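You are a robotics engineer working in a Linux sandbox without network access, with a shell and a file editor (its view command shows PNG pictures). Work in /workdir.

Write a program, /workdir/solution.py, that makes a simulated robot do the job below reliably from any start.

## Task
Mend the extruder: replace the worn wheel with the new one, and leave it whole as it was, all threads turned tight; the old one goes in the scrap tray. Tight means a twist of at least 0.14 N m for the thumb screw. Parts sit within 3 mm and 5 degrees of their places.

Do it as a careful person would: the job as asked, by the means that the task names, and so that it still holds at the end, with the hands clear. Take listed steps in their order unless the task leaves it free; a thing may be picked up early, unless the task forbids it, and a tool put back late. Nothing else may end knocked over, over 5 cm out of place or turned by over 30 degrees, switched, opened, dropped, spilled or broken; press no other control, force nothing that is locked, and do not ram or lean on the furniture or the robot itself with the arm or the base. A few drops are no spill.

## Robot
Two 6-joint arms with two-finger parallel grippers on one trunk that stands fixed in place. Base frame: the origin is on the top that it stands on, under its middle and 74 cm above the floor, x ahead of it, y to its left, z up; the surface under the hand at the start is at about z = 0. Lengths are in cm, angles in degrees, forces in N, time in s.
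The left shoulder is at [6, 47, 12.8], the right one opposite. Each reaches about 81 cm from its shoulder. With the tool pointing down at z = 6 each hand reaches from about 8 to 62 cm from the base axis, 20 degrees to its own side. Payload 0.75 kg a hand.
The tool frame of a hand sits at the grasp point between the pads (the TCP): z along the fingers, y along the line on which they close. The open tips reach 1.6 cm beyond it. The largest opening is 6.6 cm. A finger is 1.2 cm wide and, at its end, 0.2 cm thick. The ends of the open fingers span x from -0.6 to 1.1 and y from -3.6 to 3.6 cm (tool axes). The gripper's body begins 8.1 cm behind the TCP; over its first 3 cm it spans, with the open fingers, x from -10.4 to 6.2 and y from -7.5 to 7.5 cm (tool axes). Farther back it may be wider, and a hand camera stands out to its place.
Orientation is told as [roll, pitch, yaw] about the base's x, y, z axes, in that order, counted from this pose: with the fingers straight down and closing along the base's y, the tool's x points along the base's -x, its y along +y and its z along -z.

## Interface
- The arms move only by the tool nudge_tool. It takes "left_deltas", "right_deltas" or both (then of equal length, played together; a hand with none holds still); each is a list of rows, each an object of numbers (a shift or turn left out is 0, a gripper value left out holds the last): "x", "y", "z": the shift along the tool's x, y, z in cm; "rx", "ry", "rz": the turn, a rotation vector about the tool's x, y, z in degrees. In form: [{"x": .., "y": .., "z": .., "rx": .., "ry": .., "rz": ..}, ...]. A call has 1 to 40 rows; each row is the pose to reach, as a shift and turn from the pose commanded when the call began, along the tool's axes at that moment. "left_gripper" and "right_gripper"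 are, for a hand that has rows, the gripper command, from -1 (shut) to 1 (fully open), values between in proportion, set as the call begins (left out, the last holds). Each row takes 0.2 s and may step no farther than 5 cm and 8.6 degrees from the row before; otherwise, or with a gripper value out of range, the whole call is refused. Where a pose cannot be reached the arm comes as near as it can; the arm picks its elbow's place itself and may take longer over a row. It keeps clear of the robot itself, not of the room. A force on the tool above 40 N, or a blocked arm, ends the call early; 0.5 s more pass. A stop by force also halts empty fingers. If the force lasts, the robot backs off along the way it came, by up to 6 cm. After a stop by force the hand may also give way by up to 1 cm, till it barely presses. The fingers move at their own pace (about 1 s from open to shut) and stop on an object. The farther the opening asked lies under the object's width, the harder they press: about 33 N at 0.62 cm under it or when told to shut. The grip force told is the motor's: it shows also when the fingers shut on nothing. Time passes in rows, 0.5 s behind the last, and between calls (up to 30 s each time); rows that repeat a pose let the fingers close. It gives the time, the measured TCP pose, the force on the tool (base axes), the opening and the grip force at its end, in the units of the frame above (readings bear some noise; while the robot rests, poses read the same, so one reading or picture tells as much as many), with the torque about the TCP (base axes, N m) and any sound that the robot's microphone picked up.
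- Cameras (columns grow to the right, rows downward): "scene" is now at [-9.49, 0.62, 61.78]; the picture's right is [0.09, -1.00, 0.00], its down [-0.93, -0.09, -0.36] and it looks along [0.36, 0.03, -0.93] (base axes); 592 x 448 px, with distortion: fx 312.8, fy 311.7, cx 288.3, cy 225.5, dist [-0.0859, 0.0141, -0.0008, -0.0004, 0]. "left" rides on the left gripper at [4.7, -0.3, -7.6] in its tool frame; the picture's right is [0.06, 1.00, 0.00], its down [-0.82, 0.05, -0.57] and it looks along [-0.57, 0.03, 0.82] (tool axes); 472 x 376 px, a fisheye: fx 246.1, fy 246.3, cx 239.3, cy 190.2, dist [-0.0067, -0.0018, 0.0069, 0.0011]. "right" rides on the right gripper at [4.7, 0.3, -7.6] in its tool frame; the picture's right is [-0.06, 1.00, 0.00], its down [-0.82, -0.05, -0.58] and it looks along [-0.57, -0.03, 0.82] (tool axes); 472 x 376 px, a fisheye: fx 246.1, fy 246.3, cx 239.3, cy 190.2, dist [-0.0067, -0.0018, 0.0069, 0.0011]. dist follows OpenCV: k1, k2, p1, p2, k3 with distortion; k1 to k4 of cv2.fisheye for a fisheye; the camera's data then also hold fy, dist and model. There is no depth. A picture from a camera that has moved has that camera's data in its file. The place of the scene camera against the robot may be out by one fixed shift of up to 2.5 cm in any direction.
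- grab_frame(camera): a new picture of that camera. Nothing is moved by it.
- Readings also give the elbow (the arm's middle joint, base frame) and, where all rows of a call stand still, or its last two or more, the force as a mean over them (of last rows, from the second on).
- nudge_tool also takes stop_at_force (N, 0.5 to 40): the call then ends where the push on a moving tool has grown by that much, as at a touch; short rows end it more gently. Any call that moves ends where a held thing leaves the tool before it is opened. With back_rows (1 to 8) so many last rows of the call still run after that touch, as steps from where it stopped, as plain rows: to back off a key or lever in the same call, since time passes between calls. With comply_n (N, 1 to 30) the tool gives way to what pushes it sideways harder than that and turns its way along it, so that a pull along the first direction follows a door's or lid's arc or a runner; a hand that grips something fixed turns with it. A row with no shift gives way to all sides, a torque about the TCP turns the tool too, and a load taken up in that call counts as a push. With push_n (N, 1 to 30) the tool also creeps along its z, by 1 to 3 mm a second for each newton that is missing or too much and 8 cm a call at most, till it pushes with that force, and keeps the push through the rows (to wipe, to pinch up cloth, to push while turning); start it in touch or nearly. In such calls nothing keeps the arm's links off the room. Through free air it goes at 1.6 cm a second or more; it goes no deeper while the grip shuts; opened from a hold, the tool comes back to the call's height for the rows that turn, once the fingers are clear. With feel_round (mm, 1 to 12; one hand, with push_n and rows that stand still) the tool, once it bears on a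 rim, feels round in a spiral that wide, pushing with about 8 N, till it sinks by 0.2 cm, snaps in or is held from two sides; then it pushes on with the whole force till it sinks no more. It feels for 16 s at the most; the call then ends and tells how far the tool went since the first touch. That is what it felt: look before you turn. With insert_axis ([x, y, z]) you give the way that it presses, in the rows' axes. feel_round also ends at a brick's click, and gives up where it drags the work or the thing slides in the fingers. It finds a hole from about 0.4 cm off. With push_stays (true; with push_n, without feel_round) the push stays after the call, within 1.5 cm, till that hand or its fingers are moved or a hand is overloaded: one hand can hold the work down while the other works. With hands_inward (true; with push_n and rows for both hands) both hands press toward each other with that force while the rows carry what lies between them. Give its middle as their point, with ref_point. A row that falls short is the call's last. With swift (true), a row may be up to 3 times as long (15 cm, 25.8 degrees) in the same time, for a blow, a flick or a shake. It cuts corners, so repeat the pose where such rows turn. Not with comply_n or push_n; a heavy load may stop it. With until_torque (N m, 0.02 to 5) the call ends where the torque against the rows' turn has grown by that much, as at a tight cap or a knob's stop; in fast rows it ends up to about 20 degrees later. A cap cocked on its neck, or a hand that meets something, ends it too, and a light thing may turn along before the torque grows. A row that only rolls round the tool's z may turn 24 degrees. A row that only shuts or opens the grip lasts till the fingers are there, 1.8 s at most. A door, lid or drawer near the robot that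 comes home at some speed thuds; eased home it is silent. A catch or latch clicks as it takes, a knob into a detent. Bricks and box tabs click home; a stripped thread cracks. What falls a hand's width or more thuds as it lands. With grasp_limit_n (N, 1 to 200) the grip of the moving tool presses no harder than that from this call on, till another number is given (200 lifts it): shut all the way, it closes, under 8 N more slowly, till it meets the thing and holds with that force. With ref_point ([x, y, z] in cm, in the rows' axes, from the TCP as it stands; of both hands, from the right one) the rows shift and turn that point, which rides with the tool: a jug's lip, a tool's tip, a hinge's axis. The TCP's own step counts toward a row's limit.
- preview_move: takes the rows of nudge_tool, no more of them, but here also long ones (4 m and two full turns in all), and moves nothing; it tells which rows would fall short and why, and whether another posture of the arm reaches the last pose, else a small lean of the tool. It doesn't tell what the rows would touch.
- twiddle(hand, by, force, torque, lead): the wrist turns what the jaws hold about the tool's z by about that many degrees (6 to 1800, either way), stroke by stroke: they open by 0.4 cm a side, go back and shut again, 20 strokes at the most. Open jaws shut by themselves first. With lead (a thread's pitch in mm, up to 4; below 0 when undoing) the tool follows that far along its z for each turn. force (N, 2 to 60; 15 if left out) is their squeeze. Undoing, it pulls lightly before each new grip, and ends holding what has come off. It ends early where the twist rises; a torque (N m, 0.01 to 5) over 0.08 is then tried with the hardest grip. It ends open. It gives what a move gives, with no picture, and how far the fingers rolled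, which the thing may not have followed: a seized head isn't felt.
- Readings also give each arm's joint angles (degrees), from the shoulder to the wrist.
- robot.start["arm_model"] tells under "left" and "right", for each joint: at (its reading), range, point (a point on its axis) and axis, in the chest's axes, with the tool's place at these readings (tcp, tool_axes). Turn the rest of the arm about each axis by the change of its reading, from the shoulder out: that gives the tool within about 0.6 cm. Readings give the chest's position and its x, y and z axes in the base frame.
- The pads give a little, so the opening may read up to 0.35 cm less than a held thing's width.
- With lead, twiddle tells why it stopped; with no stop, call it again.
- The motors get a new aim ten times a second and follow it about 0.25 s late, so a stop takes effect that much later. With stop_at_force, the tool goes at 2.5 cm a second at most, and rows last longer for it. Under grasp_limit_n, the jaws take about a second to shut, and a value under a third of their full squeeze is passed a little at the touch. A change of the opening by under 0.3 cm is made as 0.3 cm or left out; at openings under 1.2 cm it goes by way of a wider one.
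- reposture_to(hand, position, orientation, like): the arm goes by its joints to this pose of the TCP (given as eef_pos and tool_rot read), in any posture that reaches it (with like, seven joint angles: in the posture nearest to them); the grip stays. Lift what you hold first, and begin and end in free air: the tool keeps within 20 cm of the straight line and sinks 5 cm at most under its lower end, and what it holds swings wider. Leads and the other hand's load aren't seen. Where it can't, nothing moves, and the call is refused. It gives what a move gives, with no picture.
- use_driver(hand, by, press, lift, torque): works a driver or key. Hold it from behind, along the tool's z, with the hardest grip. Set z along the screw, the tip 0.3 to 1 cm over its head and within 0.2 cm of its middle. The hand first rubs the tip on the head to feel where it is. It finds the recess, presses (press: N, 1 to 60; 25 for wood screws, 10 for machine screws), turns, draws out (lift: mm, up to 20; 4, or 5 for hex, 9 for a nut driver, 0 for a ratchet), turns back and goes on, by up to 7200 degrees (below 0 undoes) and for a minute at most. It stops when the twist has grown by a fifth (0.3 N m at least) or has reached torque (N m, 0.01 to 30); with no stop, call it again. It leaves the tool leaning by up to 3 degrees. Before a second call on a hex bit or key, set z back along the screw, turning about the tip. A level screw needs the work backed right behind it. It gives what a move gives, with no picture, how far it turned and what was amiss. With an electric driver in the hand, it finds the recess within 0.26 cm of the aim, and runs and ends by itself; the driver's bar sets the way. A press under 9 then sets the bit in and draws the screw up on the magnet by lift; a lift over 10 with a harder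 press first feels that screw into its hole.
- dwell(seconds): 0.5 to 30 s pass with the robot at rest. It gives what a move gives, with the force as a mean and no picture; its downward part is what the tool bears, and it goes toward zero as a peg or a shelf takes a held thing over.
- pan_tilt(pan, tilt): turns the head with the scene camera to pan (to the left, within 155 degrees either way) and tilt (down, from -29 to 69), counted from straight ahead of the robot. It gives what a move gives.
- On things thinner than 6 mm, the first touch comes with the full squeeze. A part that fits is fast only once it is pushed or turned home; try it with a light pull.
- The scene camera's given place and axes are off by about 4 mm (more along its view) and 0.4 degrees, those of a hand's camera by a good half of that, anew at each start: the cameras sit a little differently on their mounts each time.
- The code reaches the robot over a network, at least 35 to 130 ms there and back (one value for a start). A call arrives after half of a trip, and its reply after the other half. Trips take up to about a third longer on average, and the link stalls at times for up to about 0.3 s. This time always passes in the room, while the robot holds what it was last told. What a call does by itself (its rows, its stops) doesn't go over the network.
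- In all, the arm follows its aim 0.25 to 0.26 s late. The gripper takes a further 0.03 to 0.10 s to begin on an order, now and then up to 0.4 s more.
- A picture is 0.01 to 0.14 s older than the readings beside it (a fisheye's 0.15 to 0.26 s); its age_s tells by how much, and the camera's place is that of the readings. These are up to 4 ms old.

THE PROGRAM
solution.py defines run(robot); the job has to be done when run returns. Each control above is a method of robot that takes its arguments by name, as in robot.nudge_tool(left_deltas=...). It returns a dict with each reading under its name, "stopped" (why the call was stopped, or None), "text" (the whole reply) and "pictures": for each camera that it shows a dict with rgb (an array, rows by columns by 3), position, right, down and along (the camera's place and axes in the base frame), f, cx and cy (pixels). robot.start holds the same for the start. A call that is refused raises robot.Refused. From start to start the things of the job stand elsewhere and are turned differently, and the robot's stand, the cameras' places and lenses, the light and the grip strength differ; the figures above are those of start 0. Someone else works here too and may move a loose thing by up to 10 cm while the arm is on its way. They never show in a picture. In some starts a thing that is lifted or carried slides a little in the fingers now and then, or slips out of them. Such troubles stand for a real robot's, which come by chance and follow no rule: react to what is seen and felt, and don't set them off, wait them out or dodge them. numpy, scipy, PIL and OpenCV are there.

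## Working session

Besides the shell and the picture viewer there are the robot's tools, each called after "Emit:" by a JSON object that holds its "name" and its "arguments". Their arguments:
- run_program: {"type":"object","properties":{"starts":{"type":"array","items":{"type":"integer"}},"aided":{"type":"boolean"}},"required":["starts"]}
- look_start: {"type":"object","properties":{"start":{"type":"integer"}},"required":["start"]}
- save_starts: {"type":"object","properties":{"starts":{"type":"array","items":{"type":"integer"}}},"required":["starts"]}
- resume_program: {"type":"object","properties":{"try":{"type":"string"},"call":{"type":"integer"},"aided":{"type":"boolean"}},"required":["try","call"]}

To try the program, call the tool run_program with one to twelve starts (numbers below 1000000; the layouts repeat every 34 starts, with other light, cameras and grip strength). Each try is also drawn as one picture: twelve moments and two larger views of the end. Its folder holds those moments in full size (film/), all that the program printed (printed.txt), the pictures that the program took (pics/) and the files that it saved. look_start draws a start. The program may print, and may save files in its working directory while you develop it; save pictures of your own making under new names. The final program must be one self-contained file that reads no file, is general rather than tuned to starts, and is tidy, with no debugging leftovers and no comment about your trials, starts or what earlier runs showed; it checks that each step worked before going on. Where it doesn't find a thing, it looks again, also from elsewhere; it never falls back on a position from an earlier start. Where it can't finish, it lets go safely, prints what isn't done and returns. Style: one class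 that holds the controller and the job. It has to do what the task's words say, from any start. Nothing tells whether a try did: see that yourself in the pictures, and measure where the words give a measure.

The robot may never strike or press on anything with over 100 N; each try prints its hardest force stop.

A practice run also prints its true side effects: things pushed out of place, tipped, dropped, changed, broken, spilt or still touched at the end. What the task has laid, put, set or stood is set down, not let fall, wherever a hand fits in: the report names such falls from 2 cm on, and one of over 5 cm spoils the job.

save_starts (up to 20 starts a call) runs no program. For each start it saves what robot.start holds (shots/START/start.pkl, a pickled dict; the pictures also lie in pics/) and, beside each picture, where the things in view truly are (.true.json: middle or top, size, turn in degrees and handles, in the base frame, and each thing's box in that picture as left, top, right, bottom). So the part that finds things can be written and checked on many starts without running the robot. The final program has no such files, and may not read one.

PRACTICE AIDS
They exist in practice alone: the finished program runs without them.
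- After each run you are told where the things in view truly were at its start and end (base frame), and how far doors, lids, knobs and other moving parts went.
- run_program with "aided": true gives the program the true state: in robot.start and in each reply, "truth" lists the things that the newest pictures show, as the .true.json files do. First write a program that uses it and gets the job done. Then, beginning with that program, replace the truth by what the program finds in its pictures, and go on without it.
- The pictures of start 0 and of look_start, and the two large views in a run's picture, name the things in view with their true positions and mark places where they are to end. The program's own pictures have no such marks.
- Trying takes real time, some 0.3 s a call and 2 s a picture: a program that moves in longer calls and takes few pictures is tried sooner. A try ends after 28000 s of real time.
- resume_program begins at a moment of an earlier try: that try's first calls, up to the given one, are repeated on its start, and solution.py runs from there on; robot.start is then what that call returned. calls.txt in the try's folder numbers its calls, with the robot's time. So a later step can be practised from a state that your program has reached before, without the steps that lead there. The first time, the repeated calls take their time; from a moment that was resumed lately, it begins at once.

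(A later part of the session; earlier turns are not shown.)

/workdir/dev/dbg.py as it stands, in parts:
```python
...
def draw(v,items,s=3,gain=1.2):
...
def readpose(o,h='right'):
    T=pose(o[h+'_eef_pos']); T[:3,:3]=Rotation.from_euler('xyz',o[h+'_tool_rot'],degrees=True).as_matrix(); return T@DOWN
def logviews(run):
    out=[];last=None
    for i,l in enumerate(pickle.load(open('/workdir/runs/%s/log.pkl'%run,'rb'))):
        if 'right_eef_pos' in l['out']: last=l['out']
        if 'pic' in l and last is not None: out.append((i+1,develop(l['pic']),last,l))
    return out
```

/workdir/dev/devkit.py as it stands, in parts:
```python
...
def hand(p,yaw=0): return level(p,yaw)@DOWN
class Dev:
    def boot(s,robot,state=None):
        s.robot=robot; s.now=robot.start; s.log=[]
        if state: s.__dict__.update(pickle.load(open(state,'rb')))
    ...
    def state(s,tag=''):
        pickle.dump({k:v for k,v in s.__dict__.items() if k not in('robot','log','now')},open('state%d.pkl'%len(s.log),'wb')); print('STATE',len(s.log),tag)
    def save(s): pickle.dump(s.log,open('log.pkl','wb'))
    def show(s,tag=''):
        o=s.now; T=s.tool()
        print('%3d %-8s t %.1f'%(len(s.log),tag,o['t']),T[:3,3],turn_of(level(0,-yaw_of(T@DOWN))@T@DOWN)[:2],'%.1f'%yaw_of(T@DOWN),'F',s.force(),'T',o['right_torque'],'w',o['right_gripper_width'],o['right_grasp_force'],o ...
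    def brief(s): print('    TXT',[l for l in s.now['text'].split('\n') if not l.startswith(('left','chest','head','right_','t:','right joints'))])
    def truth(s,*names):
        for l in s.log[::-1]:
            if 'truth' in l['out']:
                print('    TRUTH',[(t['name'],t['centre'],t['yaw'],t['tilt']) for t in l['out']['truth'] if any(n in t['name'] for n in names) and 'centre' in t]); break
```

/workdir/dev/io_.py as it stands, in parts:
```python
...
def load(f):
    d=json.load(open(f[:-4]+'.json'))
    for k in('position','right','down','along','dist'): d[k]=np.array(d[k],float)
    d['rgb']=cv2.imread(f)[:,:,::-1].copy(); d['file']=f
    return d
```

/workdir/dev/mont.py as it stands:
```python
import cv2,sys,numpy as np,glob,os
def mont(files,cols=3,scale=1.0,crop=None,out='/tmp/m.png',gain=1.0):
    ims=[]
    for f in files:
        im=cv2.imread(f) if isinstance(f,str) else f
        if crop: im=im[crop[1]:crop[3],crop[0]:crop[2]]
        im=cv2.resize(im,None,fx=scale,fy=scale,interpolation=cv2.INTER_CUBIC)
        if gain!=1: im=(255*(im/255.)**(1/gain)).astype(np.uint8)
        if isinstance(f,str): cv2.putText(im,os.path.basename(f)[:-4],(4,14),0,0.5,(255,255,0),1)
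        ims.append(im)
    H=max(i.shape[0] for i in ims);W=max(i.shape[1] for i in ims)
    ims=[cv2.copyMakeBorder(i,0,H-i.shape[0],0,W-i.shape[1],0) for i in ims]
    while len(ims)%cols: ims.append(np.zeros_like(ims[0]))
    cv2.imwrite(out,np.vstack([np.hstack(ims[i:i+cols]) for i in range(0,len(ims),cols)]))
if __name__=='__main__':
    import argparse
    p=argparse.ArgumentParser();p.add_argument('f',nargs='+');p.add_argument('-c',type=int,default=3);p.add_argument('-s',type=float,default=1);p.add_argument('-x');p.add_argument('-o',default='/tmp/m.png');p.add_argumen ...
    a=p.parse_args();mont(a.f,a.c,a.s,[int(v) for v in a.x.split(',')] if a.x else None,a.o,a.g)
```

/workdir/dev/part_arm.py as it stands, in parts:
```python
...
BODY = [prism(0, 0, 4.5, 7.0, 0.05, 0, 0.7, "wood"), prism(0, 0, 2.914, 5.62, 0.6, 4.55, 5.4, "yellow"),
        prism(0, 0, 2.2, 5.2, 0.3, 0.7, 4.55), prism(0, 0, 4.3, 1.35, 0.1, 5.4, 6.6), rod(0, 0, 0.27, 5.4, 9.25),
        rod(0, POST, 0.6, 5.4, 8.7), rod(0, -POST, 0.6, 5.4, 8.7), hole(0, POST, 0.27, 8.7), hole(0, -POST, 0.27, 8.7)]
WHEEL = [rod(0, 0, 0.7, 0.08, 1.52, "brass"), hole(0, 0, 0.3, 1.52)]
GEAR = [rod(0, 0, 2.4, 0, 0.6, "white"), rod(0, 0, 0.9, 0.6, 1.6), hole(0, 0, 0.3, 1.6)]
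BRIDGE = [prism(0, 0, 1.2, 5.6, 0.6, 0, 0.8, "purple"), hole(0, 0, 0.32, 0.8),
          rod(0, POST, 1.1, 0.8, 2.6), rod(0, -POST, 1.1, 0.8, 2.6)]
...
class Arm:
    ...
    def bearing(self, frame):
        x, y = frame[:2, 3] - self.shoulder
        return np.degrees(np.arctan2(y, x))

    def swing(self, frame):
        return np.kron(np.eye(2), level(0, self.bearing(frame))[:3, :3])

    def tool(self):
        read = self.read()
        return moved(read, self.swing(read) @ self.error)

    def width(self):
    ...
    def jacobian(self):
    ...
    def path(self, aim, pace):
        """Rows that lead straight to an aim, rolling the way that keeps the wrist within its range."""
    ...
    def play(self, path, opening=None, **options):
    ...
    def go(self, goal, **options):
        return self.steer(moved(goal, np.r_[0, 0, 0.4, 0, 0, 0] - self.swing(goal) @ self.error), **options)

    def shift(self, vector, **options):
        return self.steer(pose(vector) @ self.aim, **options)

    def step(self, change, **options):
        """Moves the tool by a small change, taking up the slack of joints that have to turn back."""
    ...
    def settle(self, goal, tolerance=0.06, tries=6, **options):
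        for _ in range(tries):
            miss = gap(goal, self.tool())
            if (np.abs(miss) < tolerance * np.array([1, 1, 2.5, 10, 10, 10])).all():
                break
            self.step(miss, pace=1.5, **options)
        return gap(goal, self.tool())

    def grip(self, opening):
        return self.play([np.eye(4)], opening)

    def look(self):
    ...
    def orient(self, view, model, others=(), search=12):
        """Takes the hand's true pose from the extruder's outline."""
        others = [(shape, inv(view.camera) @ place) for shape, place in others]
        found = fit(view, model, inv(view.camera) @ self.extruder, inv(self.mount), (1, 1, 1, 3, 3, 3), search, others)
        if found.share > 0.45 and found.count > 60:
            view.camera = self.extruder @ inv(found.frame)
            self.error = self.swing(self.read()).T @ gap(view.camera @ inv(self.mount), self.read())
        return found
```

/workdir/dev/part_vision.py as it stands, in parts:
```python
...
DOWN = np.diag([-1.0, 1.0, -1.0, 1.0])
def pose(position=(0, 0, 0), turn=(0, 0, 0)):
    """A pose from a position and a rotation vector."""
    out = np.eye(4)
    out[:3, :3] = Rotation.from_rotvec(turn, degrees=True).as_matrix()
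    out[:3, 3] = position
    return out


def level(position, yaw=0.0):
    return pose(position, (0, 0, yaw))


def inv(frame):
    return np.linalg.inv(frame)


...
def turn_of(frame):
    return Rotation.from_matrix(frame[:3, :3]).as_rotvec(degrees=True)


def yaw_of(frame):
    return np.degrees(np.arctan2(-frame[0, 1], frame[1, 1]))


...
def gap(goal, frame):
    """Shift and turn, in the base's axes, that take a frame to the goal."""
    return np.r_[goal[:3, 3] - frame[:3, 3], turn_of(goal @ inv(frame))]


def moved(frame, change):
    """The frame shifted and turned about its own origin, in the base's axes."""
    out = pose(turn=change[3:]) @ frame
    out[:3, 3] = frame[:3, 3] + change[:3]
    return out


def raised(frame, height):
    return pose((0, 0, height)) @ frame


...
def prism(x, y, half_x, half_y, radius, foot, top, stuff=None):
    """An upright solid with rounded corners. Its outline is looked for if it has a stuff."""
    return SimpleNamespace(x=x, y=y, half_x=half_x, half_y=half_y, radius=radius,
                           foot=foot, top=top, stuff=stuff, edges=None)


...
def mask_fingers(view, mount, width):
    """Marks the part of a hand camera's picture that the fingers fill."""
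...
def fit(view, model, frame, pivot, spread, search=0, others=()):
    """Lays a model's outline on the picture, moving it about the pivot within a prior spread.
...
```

View /tmp/m.png

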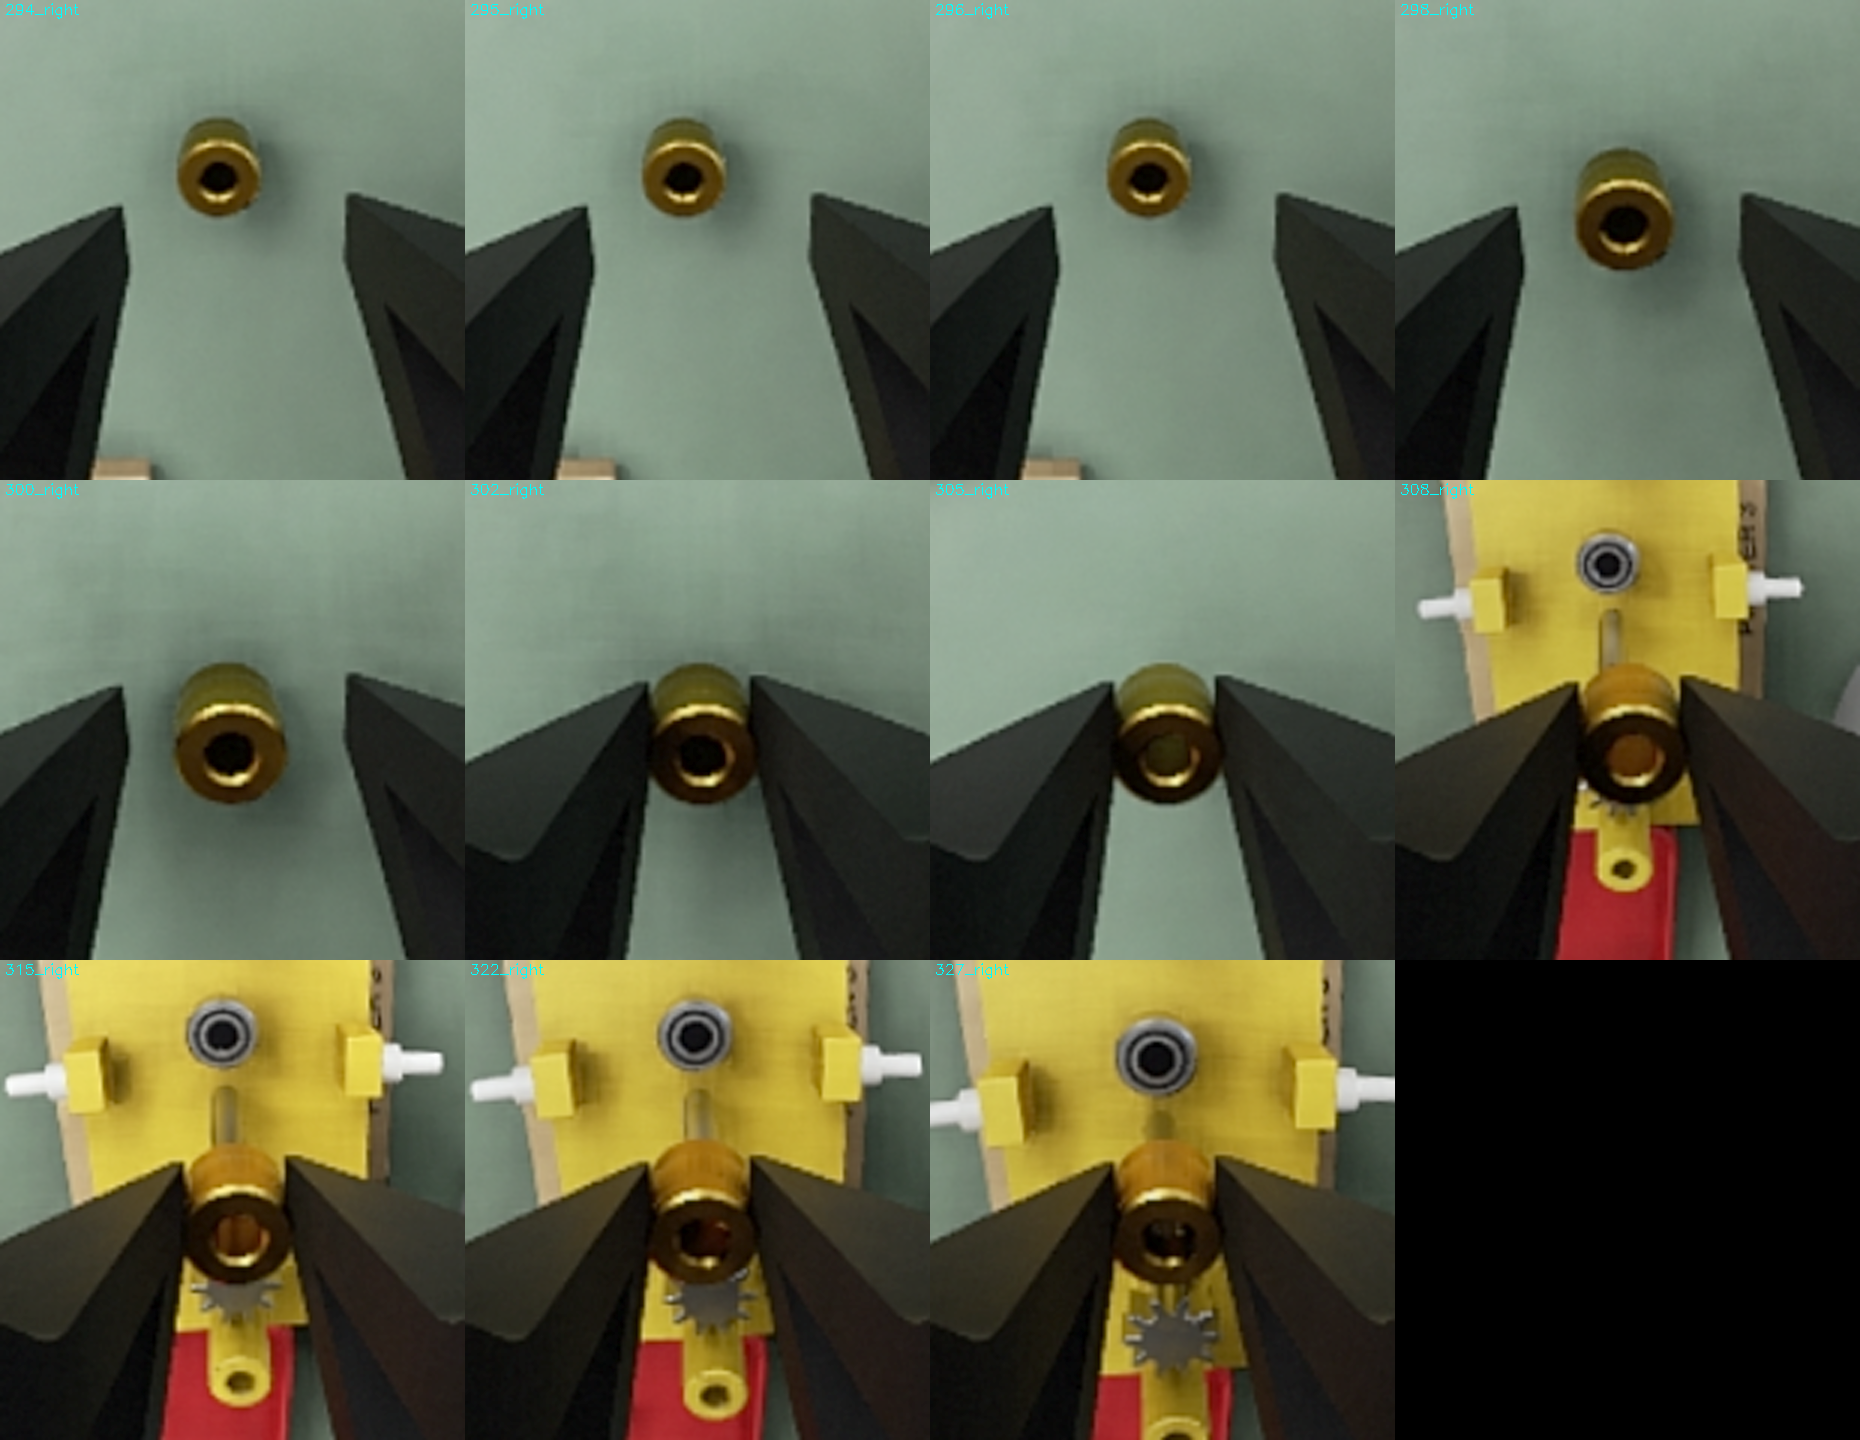

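```bash
cd /workdir; cat > dev/t9.py <<'E'
from dbg import *
from part_arm import *
def moved_model(model,x,y,z=0,swap=False):
    out=[]
    for s in model:
        d=dict(vars(s)); d['x']+=x; d['y']+=y; d['foot']+=z; d['top']+=z; out.append(SimpleNamespace(**d))
    return out
BLOCK=[prism(0,0,2.2,4.6,.4,0,1.8,'wood')]
model=moved_model(BODY,12,-6)+moved_model(BLOCK,18,-24)+moved_model(WHEEL,5.5,-21)+moved_model(GEAR,9.8,-28)+moved_model(BRIDGE,21.4,-14.1)
mount=None; ims=[]
for run,idx in(('011_start1',(43,45,28)),('013_start1',(4,6,8))):
  for i,v,o,l in logviews(run):
    if i not in idx: continue
    R=readpose(o); mount=pose((-.04,-.38,-.09))@inv(R)@v.camera; mask_fingers(v,mount,o['right_gripper_width'])
    cam=moved(R,np.array([.25,.45,-.45,-.8,-3.65,1.2]))@mount
    F=inv(cam)
    for s in(30,8,8): r=fit(v,model,F,inv(mount),(1,1,1,4,4,4),s); F=r.frame
    T=inv(F)@inv(mount); print(run,i,o['right_joint angles'],gap(T,R),r.share,r.count); ims.append(draw(v,[(model,F)],2))
mont(ims,3,.65)
E
cd dev; python3 t9.py
```

```text
011_start1 28 [81.5, 13.7, 0.0, 92.9, 4.0, 76.5, -8.7] [ 0.29  0.43 -0.44 -0.78 -3.8   1.06] 0.9318181818181818 287
011_start1 43 [86.4, -16.7, 0.0, 122.4, 3.8, 75.0, -3.4] [ 0.45  0.48 -0.4  -0.42 -4.05  1.26] 0.7678958785249458 354
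011_start1 45 [89.9, -10.9, 0.0, 134.7, 4.3, 55.6, -1.4] [ 0.4   0.42 -0.25 -0.53 -2.95  2.33] 0.7460732984293194 285
013_start1 4 [89.1, -6.6, 0.0, 136.1, 5.1, 50.5, -3.1] [ 0.38  0.37 -0.22 -0.68 -2.32  2.69] 0.6858108108108109 203
013_start1 6 [89.1, -4.3, 0.0, 137.3, 5.3, 47.0, -3.4] [ 0.35  0.3  -0.22 -0.59 -1.87  3.11] 0.640625 164
013_start1 8 [89.1, -4.3, 0.0, 137.3, 5.3, 47.0, -3.1] [ 0.15  0.54 -0.13 -0.81 -2.43  2.56] 0.5882352941176471 110
```

View /tmp/m.png

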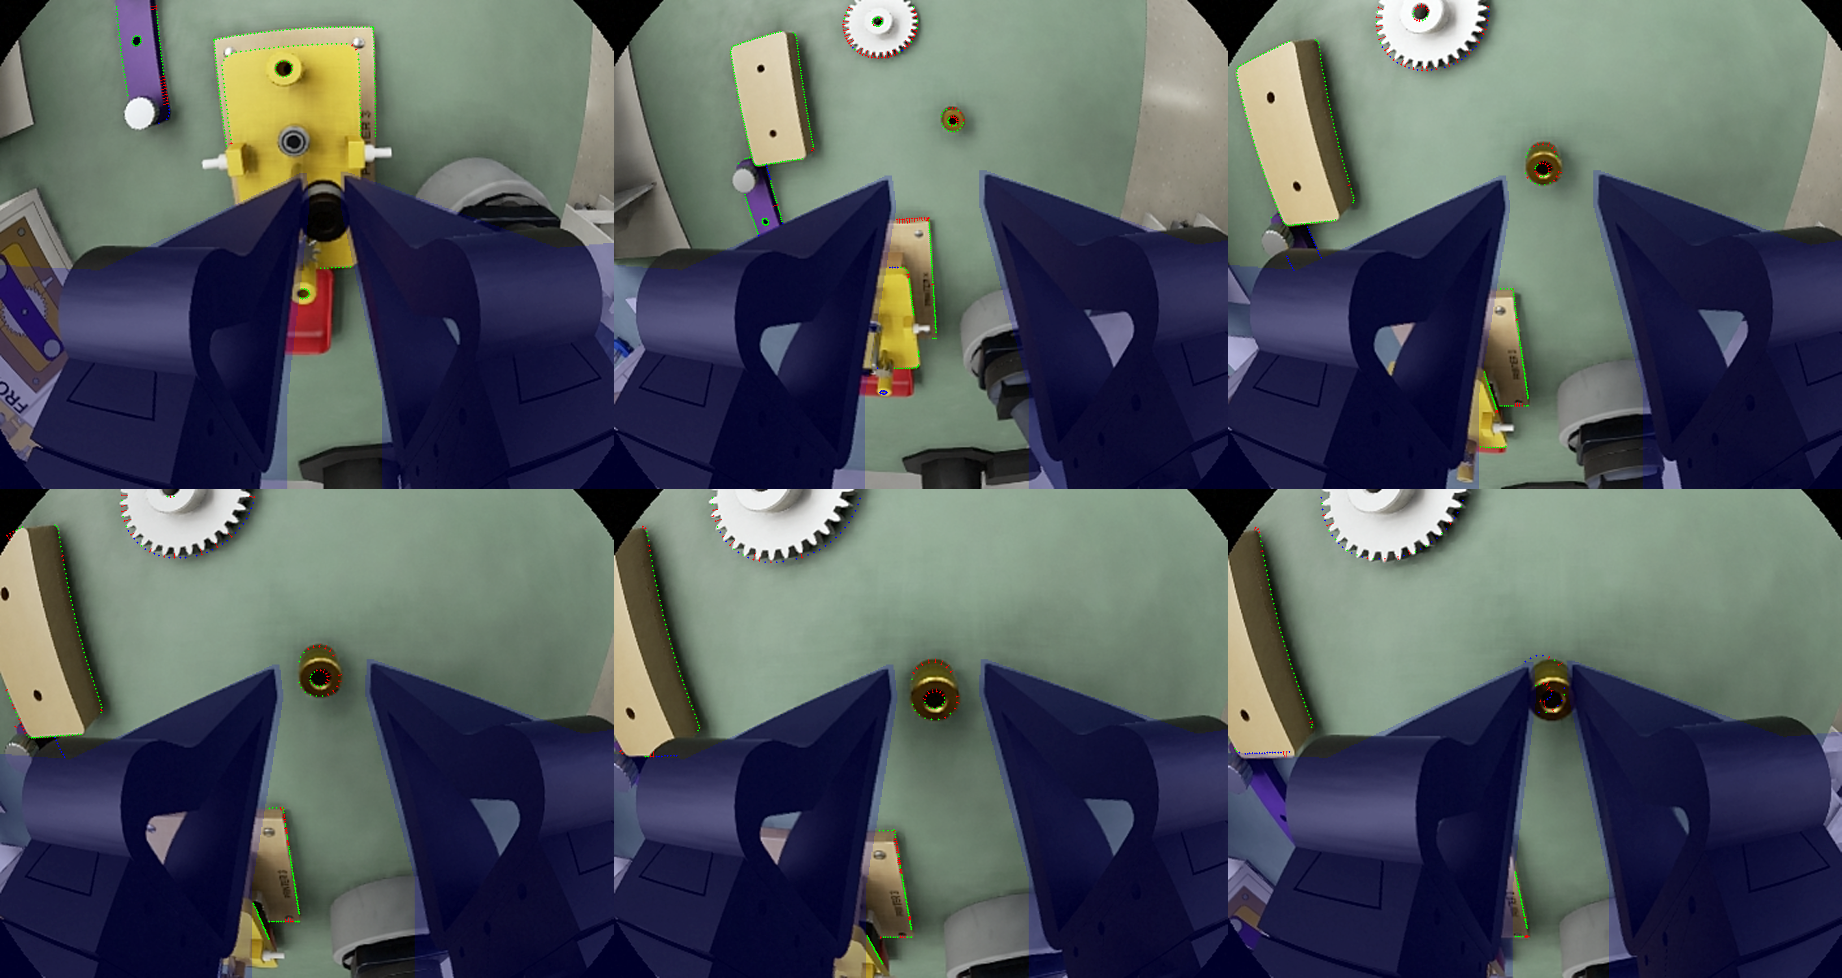

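```bash
cd /workdir; python3 - <<'E'
s=open('dev/part_arm.py').read()
s=s.replace('''    def swing(self, frame):
        return np.kron(np.eye(2), level(0, self.bearing(frame))[:3, :3])

    def tool(self):
        read = self.read()
        return moved(read, self.swing(read) @ self.error)
''','''    def tool(self):
        return moved(self.read(), self.jacobian() @ self.error)
''')
s=s.replace("self.swing(goal) @ self.error","self.jacobian() @ self.error")
s=s.replace("self.error = self.swing(self.read()).T @ gap(view.camera @ inv(self.mount), self.read())","self.error = np.linalg.solve(self.jacobian(), gap(view.camera @ inv(self.mount), self.read()))")
open('dev/part_arm.py','w').write(s)
E
tail -2 runs/013_start1/calls.txt
cat > solution.py <<'E'
import sys,time; sys.path.insert(0,'/workdir/dev')
from part_arm import *
from devkit import *
class X(Dev,Arm):
    def __init__(s): pass
def run(robot):
  a=X(); a.boot(robot,'/workdir/runs/013_start1/state31.pkl')
  try:
    a.now=pickle.load(open('/workdir/runs/013_start1/log.pkl','rb'))[-2]['out']
    a.error=np.linalg.solve(a.jacobian(),[.27,.45,-.45,-.8,-3.8,1.2]); print(a.error)
    for k in range(3):
        a.play([np.eye(4)]*10,push_n=8); a.show('push'); a.brief(); a.aim=a.read()
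    a.look(); a.truth('new')
    a.grip(2.3); a.show('open')
    def loc(model=BODY,others=()):
        v=a.look(); r=a.orient(v,model,others); print('  orient',len(a.log),'%.2f'%r.share,r.count,a.error,a.jacobian()@a.error)
    loc(); a.truth('new')
    for k in range(3): a.step(np.array([0,0,1.5,0,0,0])); a.show('up'); loc()
    a.go(hand((12,-6,15),90),opening=3.4)
    a.go(hand((10,-28,14),90)); a.go(hand((10,-28,6),90))
    def see(model,W,spread=(1,1,.3,0,0,0),search=20):
        v=a.look(); F=inv(v.camera)@W; r=fit(v,model,F,F,spread,search); W=v.camera@r.frame
        print('  part',len(a.log),W[:3,3],'%.2f'%r.share,r.count,'in hand',(inv(a.tool())@W)[:3,3],turn_of(inv(a.tool()@DOWN)@W)); return W
    W=see(GEAR,level((9.8,-28,0),90),(1,1,.05,0,0,0))
    G=pose((0,-.0,0))@pose((.3,0,2.45))@DOWN
    print(a.settle(raised(W@G,1.6),tolerance=.1)); a.show('hover'); W=see(GEAR,W,(1,1,.05,0,0,0))
    print(a.settle(W@G)); a.show('down'); W=see(GEAR,W,(1,1,.05,0,0,0))
    a.grip(0); a.show('shut'); W=see(GEAR,W,(.3,.3,.05,0,0,0),8); held=inv(a.tool())@W
    a.shift((0,0,4)); W=see(GEAR,a.tool()@held,(.3,.3,.05,0,0,0),8); held=inv(a.tool())@W; a.truth('gear')
    a.go(hand((10,-28,15),90)); a.go(hand((12,-6,15),90))
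    for k in range(2):
        loc(BODY,[(GEAR,a.tool()@held)])
        goal=level((12,-6,9.25+(1.2,.5)[k]),96)@inv(held)
        print(a.settle(goal,tolerance=.04)); a.show('over')
    loc(BODY,[(GEAR,a.tool()@held)]); print((a.tool()@held)[:3,3]); a.truth('gear')
    a.held=held; a.state()
  finally: a.save()
E
```

```text
277 340.8 s nudge_tool
278 340.9 s grab_frame
```

Emit:
{"name": "resume_program", "arguments": {"try": "013_start1", "call": 278, "aided": true}}

```text
start 1: the program ran to its end; ended at 386 s after 46 calls; force stops 0; side effects: ex gear is still touched; picture: runs/014_start1/film.png
truly, at the start (base frame, cm): new wheel middle [5.5, -21.0, 0.8], turned 63.0 degrees; reduction gear middle [12.0, -6.0, 7.8], turned -90.0 degrees; extruder bridge middle [12.0, -6.0, 9.1], turned -90.0 degrees; thumb screw middle [12.0, -1.4, 9.6], turned -90.0 degrees; thumb screw middle [12.0, -10.6, 9.6], turned -90.0 degrees; scrap top [16.5, 5.8, 0.4], turned 177.0 degrees; leaflet middle [42.1, -32.0, 13.3], turned 90.0 degrees; screw block middle [18.0, -24.0, 0.9], turned -90.0 degrees; leaflet middle [41.5, 16.1, 13.3], turned -84.0 degrees
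truly, at the end (base frame, cm): reduction gear middle [12.0, -6.0, 10.8], turned -81.0 degrees; extruder bridge middle [21.4, -14.1, 0.4], turned -89.0 degrees; thumb screw middle [21.2, -9.5, 1.3], turned -149.0 degrees; thumb screw middle [21.3, -18.6, 1.3], turned -135.0 degrees; worn wheel middle [15.9, 5.8, 1.2], turned -92.0 degrees; scrap top [16.5, 5.8, 0.4], turned 177.0 degrees; scrap tray middle [16.5, 5.8, 1.3], turned 177.0 degrees; screw block middle [18.0, -24.0, 0.9], turned -90.0 degrees; leaflet middle [41.5, 16.1, 13.3], turned -84.0 degrees; leaflet middle [42.1, -32.0, 13.3], turned 90.0 degrees

  5 open     t 349.8 [11.97 -5.78  7.65] [-0.09 -0.08] 89.8 F [ 0.6  -0.06  2.98] T [-0.13, 0.01, 0.01] w 2.36 0.1 
  orient 6 0.83 161 [ 1.53  1.33 -1.24 -4.    0.24  1.43] [ 0.24  0.4  -0.44 -1.03 -3.52  1.74]
    TRUTH [('new wheel', [12.0, -6.0, 6.2], 58.0, 0)]
  7 up       t 351.2 [11.95 -5.66  8.9 ] [0.3  0.29] 89.9 F [ 0.8  0.1 -2.8] T [0.1, 0.01, -0.02] w 2.36 0.1 
  orient 8 0.98 189 [ 1.56  1.27 -1.06 -4.1  -0.05  1.53] [ 0.27  0.4  -0.49 -0.92 -3.71  1.54]
  9 up       t 352.3 [12.   -5.6  10.34] [0.11 0.17] 89.7 F [ 0.2  0.7 -2.9] T [0.11, 0.02, -0.01] w 2.36 0.1 
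  orient 10 0.99 197 [ 1.57  1.3  -1.11 -4.03 -0.01  1.49] [ 0.27  0.43 -0.48 -0.92 -3.7   1.39]
 11 up       t 353.5 [11.92 -5.46 11.89] [0.22 0.05] 89.5 F [-0.2  0.5 -1.9] T [0.09, 0.02, -0.01] w 2.36 0.0 
  orient 12 0.99 203 [ 1.6   1.23 -0.94 -4.04 -0.13  1.53] [ 0.26  0.4  -0.51 -0.92 -3.77  1.2 ]
  part 16 [  9.92 -28.03   0.  ] 0.41 35 in hand [ 0.14 -0.23  6.41] [-0.9   0.39 -1.53]
[-0.01  0.1   0.14  0.48 -0.1   0.05]
 19 hover    t 361.8 [  9.93 -27.83   3.92] [0.1  0.48] 90.0 F [-1.3 -2.7 -0.7] T [0.1, 0.01, 0.0] w 3.46 0.1 
  part 20 [  9.9 -28.    0. ] 0.42 31 in hand [0.14 0.02 3.91] [-0.1  -0.48  0.05]
[-0.03 -0.05  0.03 -0.21  0.4  -0.1 ]
 24 down     t 366.1 [  9.93 -27.65   2.43] [-0.4  -0.21] 90.1 F [-1.1 -1.3  1.5] T [-0.07, 0.0, 0.02] w 3.46 0.2 
  part 25 [  9.98 -28.01   0.  ] 0.31 21 in hand [ 0.38 -0.04  2.43] [ 0.4   0.21 -0.1 ]
 26 shut     t 367.5 [  9.93 -27.66   2.42] [-0.4  -0.21] 90.1 F [-0.21  0.24  4.37] T [-0.01, -0.01, -0.03] w 1.67 33.1 
  part 27 [  9.95 -28.01   0.01] 0.35 22 in hand [ 0.37 -0.01  2.41] [ 0.4   0.21 -0.1 ]
  part 29 [ 10.09 -28.61   3.26] 0.44 27 in hand [ 0.36 -0.01  2.41] [ 0.4   0.21 -0.1 ]
    TRUTH [('reduction gear', [9.9, -28.6, 4.0], -88.0, 1)]
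  orient 32 0.99 199 [ 1.54  1.03 -0.83 -3.94 -0.2   1.52] [ 0.3   0.38 -0.41 -0.74 -3.8   0.85]
[-0.    0.02  0.16  0.1  -0.05  0.12]
 38 over     t 379.3 [11.94 -5.67 12.7 ] [-0.34 -0.12] 96.0 F [-0.4 -2.8 -1.8] T [-0.01, -0.02, -0.01] w 1.67 33.0 
  orient 39 0.99 213 [ 1.54  1.13 -0.88 -3.93 -0.22  1.44] [ 0.28  0.41 -0.45 -0.74 -3.72  1.11]
[ 0.03 -0.04 -0.13  0.18  0.04  0.01]
 45 over     t 385.5 [11.9  -5.61 12.29] [-0.42 -0.03] 96.1 F [-0.5 -4.6 -0.6] T [0.11, -0.04, 0.01] w 1.67 33.4 
  orient 46 1.00 215 [ 1.6   1.13 -0.9  -4.01 -0.25  1.52] [ 0.26  0.44 -0.44 -0.69 -3.79  1.15]
[11.97 -5.95  9.88]
    TRUTH [('reduction gear', [12.0, -6.0, 10.8], -81.0, 0)]
STATE 46
```

```bash
cd /workdir; head -12 runs/014_start1/printed.txt | cut -c1-600; python3 dev/mont.py runs/014_start1/pics/*_right.png -c 5 -s 2.4 -x 170,70,325,230 -g 1.2
```

```text
[ 1.62  1.23 -1.05 -4.11 -0.15  1.76]
  1 push     t 343.5 [12.   -5.85  9.79] [-0.09  0.03] 89.6 F [-0.23 -4.73  7.41] T [-0.09, 0.02, -0.01] w 1.35 33.4 
    TXT []
  2 push     t 346.1 [11.99 -5.86  8.59] [-0.04  0.02] 89.7 F [-0.14 -3.43  5.57] T [-0.13, 0.01, -0.02] w 1.35 32.9 
    TXT []
  3 push     t 348.7 [11.97 -5.85  7.79] [-0.1   0.02] 89.8 F [ 0.5  -3.98  8.3 ] T [-0.03, -0.02, 0.01] w 1.35 32.9 
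    TXT []
    TRUTH [('new wheel', [12.0, -6.0, 6.2], 58.0, 2)]
  5 open     t 349.8 [11.97 -5.78  7.65] [-0.09 -0.08] 89.8 F [ 0.6  -0.06  2.98] T [-0.13, 0.01, 0.01] w 2.36 0.1 
  orient 6 0.83 161 [ 1.53  1.33 -1.24 -4.    0.24  1.43] [ 0.24  0.4  -0.44 -1.03 -3.52  1.74]
    TRUTH [('new wheel', [12.0, -6.0, 6.2], 58.0, 0)]
  7 up       t 351.2 [11.95 -5.66  8.9 ] [0.3  0.29] 89.9 F [ 0.8  0.1 -2.8] T [0.1, 0.01, -0.02] w 2.36 0.1 
```

View /tmp/m.png

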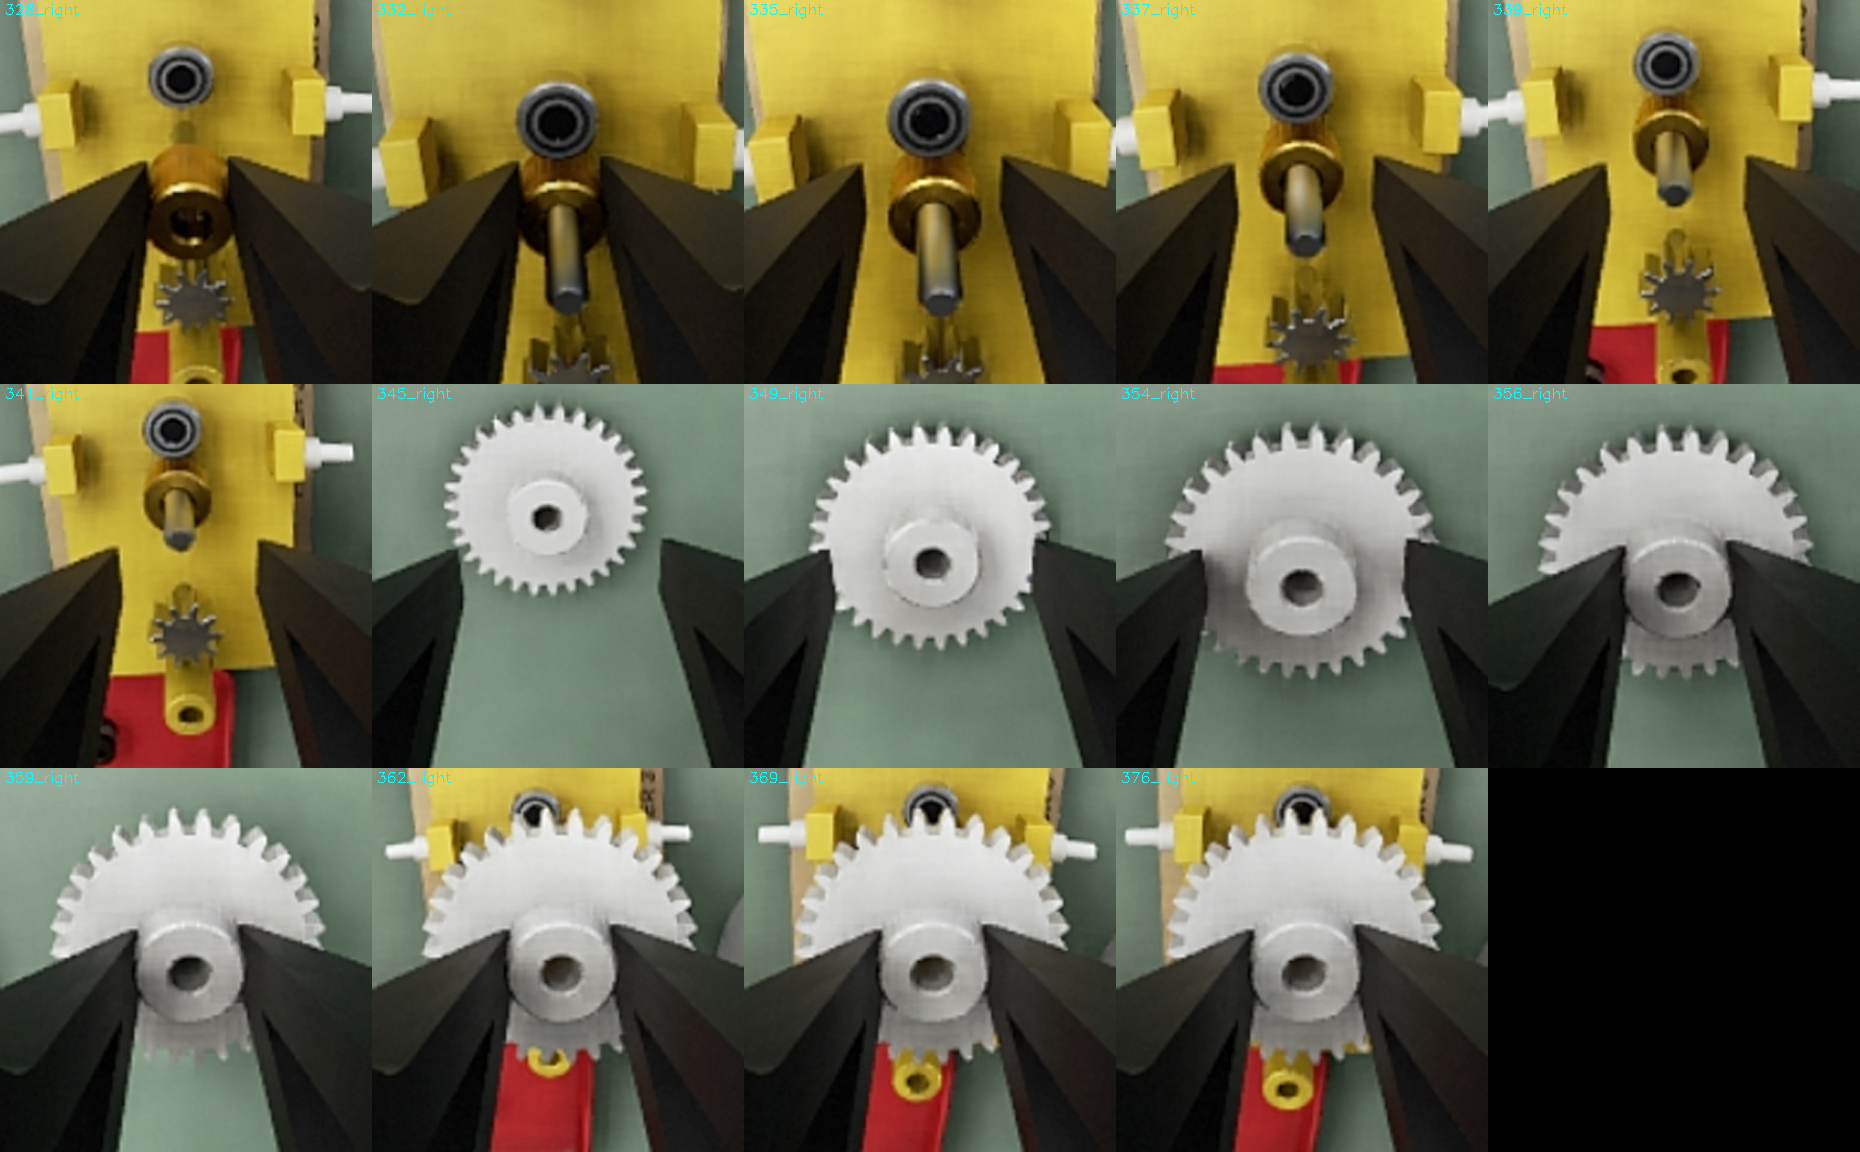

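```bash
cd /workdir; tail -1 runs/014_start1/calls.txt
cat > solution.py <<'E'
import sys,time; sys.path.insert(0,'/workdir/dev')
from part_arm import *
from devkit import *
class X(Dev,Arm):
    def __init__(s): pass
def run(robot):
  a=X(); a.boot(robot,'/workdir/runs/014_start1/state46.pkl')
  try:
    a.now=pickle.load(open('/workdir/runs/014_start1/log.pkl','rb'))[-2]['out']
    def loc(model=BODY,others=()):
        v=a.look(); r=a.orient(v,model,others); print('  orient',len(a.log),'%.2f'%r.share,r.count,a.error,a.jacobian()@a.error)
    def see(model,W,spread=(1,1,.3,0,0,0),search=20):
        v=a.look(); F=inv(v.camera)@W; r=fit(v,model,F,F,spread,search); W=v.camera@r.frame
        print('  part',len(a.log),W[:3,3],'%.1f'%yaw_of(W),'%.2f'%r.share,r.count,'in hand',(inv(a.tool())@W)[:3,3],turn_of(inv(a.tool()@DOWN)@W)); return W
    held=a.held
    print(a.settle(level((12.2,-6.2,9.5),99)@inv(held),tolerance=.04)); a.show('over'); a.look(); a.truth('gear')
    a.play([np.eye(4)]*10,push_n=5); a.show('push'); a.brief(); a.aim=a.read(); a.look(); a.truth('gear')
    a.play([np.eye(4)]*10,push_n=8,feel_round=4); a.show('feel'); a.brief(); a.aim=a.read(); a.look(); a.truth('gear')
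    a.play([np.eye(4)]*10,push_n=8); a.show('push'); a.brief(); a.aim=a.read(); a.look(); a.truth('gear')
    a.play([pose((.35,0,0))@level(0,r)@pose((-.35,0,0)) for r in (2,4,6,8,10,8,6,4,2,0,-2,-4,-2,0)],push_n=6); a.show('wiggle'); a.brief(); a.aim=a.read(); a.look(); a.truth('gear')
    a.grip(3.); a.step(np.array([0,0,2.5,0,0,0])); a.show('up'); loc(BODY,[(GEAR,level((12,-6,7)))]); a.truth('gear'); a.state('gear on')
    a.go(hand((12,-6,15),90),opening=4)
    a.go(hand((21.4,-14,14),90)); a.go(hand((21.4,-14,7),90))
    S=(1,1,.3,1,1,4)
    W=see(BRIDGE,level((21.4,-14.1,0),0),S)
    G=level((0,-.3,1.8),90)@DOWN
    print(a.settle(raised(W@G,1.6),tolerance=.1)); a.show('hover'); W=see(BRIDGE,W,S)
    print(a.settle(W@G)); a.show('down'); W=see(BRIDGE,W,S)
    a.grip(0); a.show('shut'); W=see(BRIDGE,W,S,8); held=inv(a.tool())@W
    a.shift((0,0,4)); W=see(BRIDGE,a.tool()@held,(.3,.3,.3,3,3,3),8); held=inv(a.tool())@W; a.truth('bridge','thumb')
    a.go(hand((21,-14,15),90)); a.go(hand((12,-6,15),90))
    for k in range(2):
        loc(BODY,[(BRIDGE,a.tool()@held),(GEAR,level((12,-6,7)))])
        goal=level((12,-6,9.25+(1.2,.5)[k]),0)@inv(held)
        print(a.settle(goal,tolerance=.04)); a.show('over')
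    loc(BODY,[(BRIDGE,a.tool()@held),(GEAR,level((12,-6,7)))]); print((a.tool()@held)[:3,3]); a.truth('bridge','thumb')
    a.held=held; a.state()
  finally: a.save()
E
```

```text
324 385.6 s grab_frame
```

Emit:
{"name": "resume_program", "arguments": {"try": "014_start1", "call": 324, "aided": true}}

```text
start 1: the program ran to its end; ended at 442 s after 49 calls; force stops 0; side effects: ex cover is still touched; picture: runs/015_start1/film.png
truly, at the start (base frame, cm): new wheel middle [5.5, -21.0, 0.8], turned 63.0 degrees; reduction gear middle [12.0, -6.0, 7.8], turned -90.0 degrees; extruder bridge middle [12.0, -6.0, 9.1], turned -90.0 degrees; thumb screw middle [12.0, -1.4, 9.6], turned -90.0 degrees; thumb screw middle [12.0, -10.6, 9.6], turned -90.0 degrees; scrap top [16.5, 5.8, 0.4], turned 177.0 degrees; leaflet middle [42.1, -32.0, 13.3], turned 90.0 degrees; screw block middle [18.0, -24.0, 0.9], turned -90.0 degrees; leaflet middle [41.5, 16.1, 13.3], turned -84.0 degrees
truly, at the end (base frame, cm): reduction gear middle [12.3, -8.5, 7.6], turned -58.0 degrees; extruder bridge middle [12.0, -6.0, 10.0], turned -90.0 degrees; thumb screw middle [12.0, -1.4, 10.5], turned -151.0 degrees; thumb screw middle [12.0, -10.6, 10.5], turned -136.0 degrees; worn wheel middle [15.9, 5.8, 1.2], turned -92.0 degrees; scrap top [16.5, 5.8, 0.4], turned 177.0 degrees; scrap tray middle [16.5, 5.8, 1.3], turned 177.0 degrees; screw block middle [18.0, -24.0, 0.9], turned -90.0 degrees; leaflet middle [41.5, 16.1, 13.3], turned -84.0 degrees; leaflet middle [42.1, -32.0, 13.3], turned 90.0 degrees
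    t 407.4 [12.82 -6.05 11.52] [-1.31 -2.59] 99.3 F [2.09 4.7  9.71] T [0.02, 0.04, 0.01] w 1.67 33.0 
    TXT []
    TRUTH [('reduction gear', [12.9, -6.4, 10.0], -78.0, 1)]
 14 wiggle   t 410.9 [12.65 -6.2  11.53] [-1.11 -2.27] 99.7 F [0.4 2.6 9.3] T [-0.09, 0.11, 0.06] w 1.67 33.2 
    TXT []
    TRUTH [('reduction gear', [12.7, -6.6, 10.0], -78.0, 1)]
 17 up       t 413.3 [12.6  -6.16 14.05] [-1.1  -2.17] 99.2 F [-0.1  0.1 -3.1] T [0.08, -0.07, 0.0] w 2.99 0.1 
  orient 18 0.94 232 [ 1.58  1.14 -0.76 -3.92 -0.35  1.31] [ 0.27  0.42 -0.49 -0.8  -3.67  1.16]
    TRUTH [('reduction gear', [12.3, -8.5, 7.6], -58.0, 44)]
STATE 18 gear on
  part 22 [ 21.44 -14.07  -0.1 ] 1.5 0.93 101 in hand [ 0.06 -0.39  7.64] [ -0.3   -0.32 -88.79]
[ 0.01  0.04  0.03 -0.11 -0.12 -0.46]
 24 hover    t 420.4 [ 21.44 -14.42   3.27] [ 0.13 -0.12] 92.0 F [-2.1 -1.8  0.8] T [0.09, -0.04, -0.02] w 3.98 0.1 
  part 25 [ 21.44 -14.05  -0.09] 1.6 0.98 102 in hand [-0.36 -0.02  3.36] [ -0.1   -0.07 -90.43]
[ 0.05  0.06 -0.08  0.1  -0.08  0.03]
 29 down     t 424.8 [ 21.39 -14.41   1.78] [ 0.11 -0.01] 91.5 F [ 0.5  2.7 -1.2] T [0.02, -0.05, 0.02] w 3.98 0.0 
  part 30 [ 21.42 -14.07  -0.05] 1.6 0.98 101 in hand [-0.34 -0.04  1.83] [ -0.01  -0.06 -89.96]
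 31 shut     t 426.1 [ 21.39 -14.4    1.78] [ 0.01 -0.11] 91.5 F [ 1.78  3.89 -0.39] T [-0.11, 0.03, -0.01] w 2.27 33.2 
  part 32 [ 21.39 -14.07  -0.04] 1.5 0.99 78 in hand [-0.33 -0.    1.83] [  0.06   0.05 -90.05]
  part 34 [ 21.35 -14.31   3.55] 1.3 0.95 74 in hand [-0.34 -0.    1.84] [  0.02   0.45 -90.05]
    TRUTH [('extruder bridge', [21.3, -14.3, 4.0], -89.0, 0), ('thumb screw', [21.2, -9.7, 4.5], -150.0, 0), ('thumb screw', [21.3, -18.9, 4.5], -135.0, 0)]
  orient 37 0.93 129 [ 1.49  1.05 -0.76 -3.85 -0.28  1.36] [ 0.32  0.4  -0.43 -0.69 -3.71  0.87]
[-0.07 -0.05 -0.03 -0.13  0.12 -0.19]
 43 over     t 437.4 [12.06 -6.29 12.32] [-0.42 -0.41] 90.2 F [ 0.6  2.8 -2.8] T [-0.09, -0.01, 0.03] w 2.27 32.9 
  orient 44 0.95 151 [ 1.52  1.13 -0.89 -3.9  -0.24  1.55] [ 0.3   0.42 -0.43 -0.73 -3.66  1.05]
[ 0.01 -0.02  0.07  0.07 -0.06 -0.13]
 48 over     t 441.8 [11.98 -6.32 11.52] [-0.24 -0.2 ] 90.2 F [-1.5 -3.4 -1.4] T [0.07, -0.03, 0.0] w 2.27 32.3 
  orient 49 0.94 153 [ 1.5   1.   -0.74 -3.95 -0.38  1.54] [ 0.31  0.38 -0.42 -0.62 -3.71  1.15]
[12.01 -6.01  9.69]
    TRUTH [('extruder bridge', [12.0, -6.0, 10.0], -90.0, 0), ('thumb screw', [12.0, -1.4, 10.5], -151.0, 0), ('thumb screw', [12.0, -10.6, 10.5], -136.0, 0)]
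STATE 49
```

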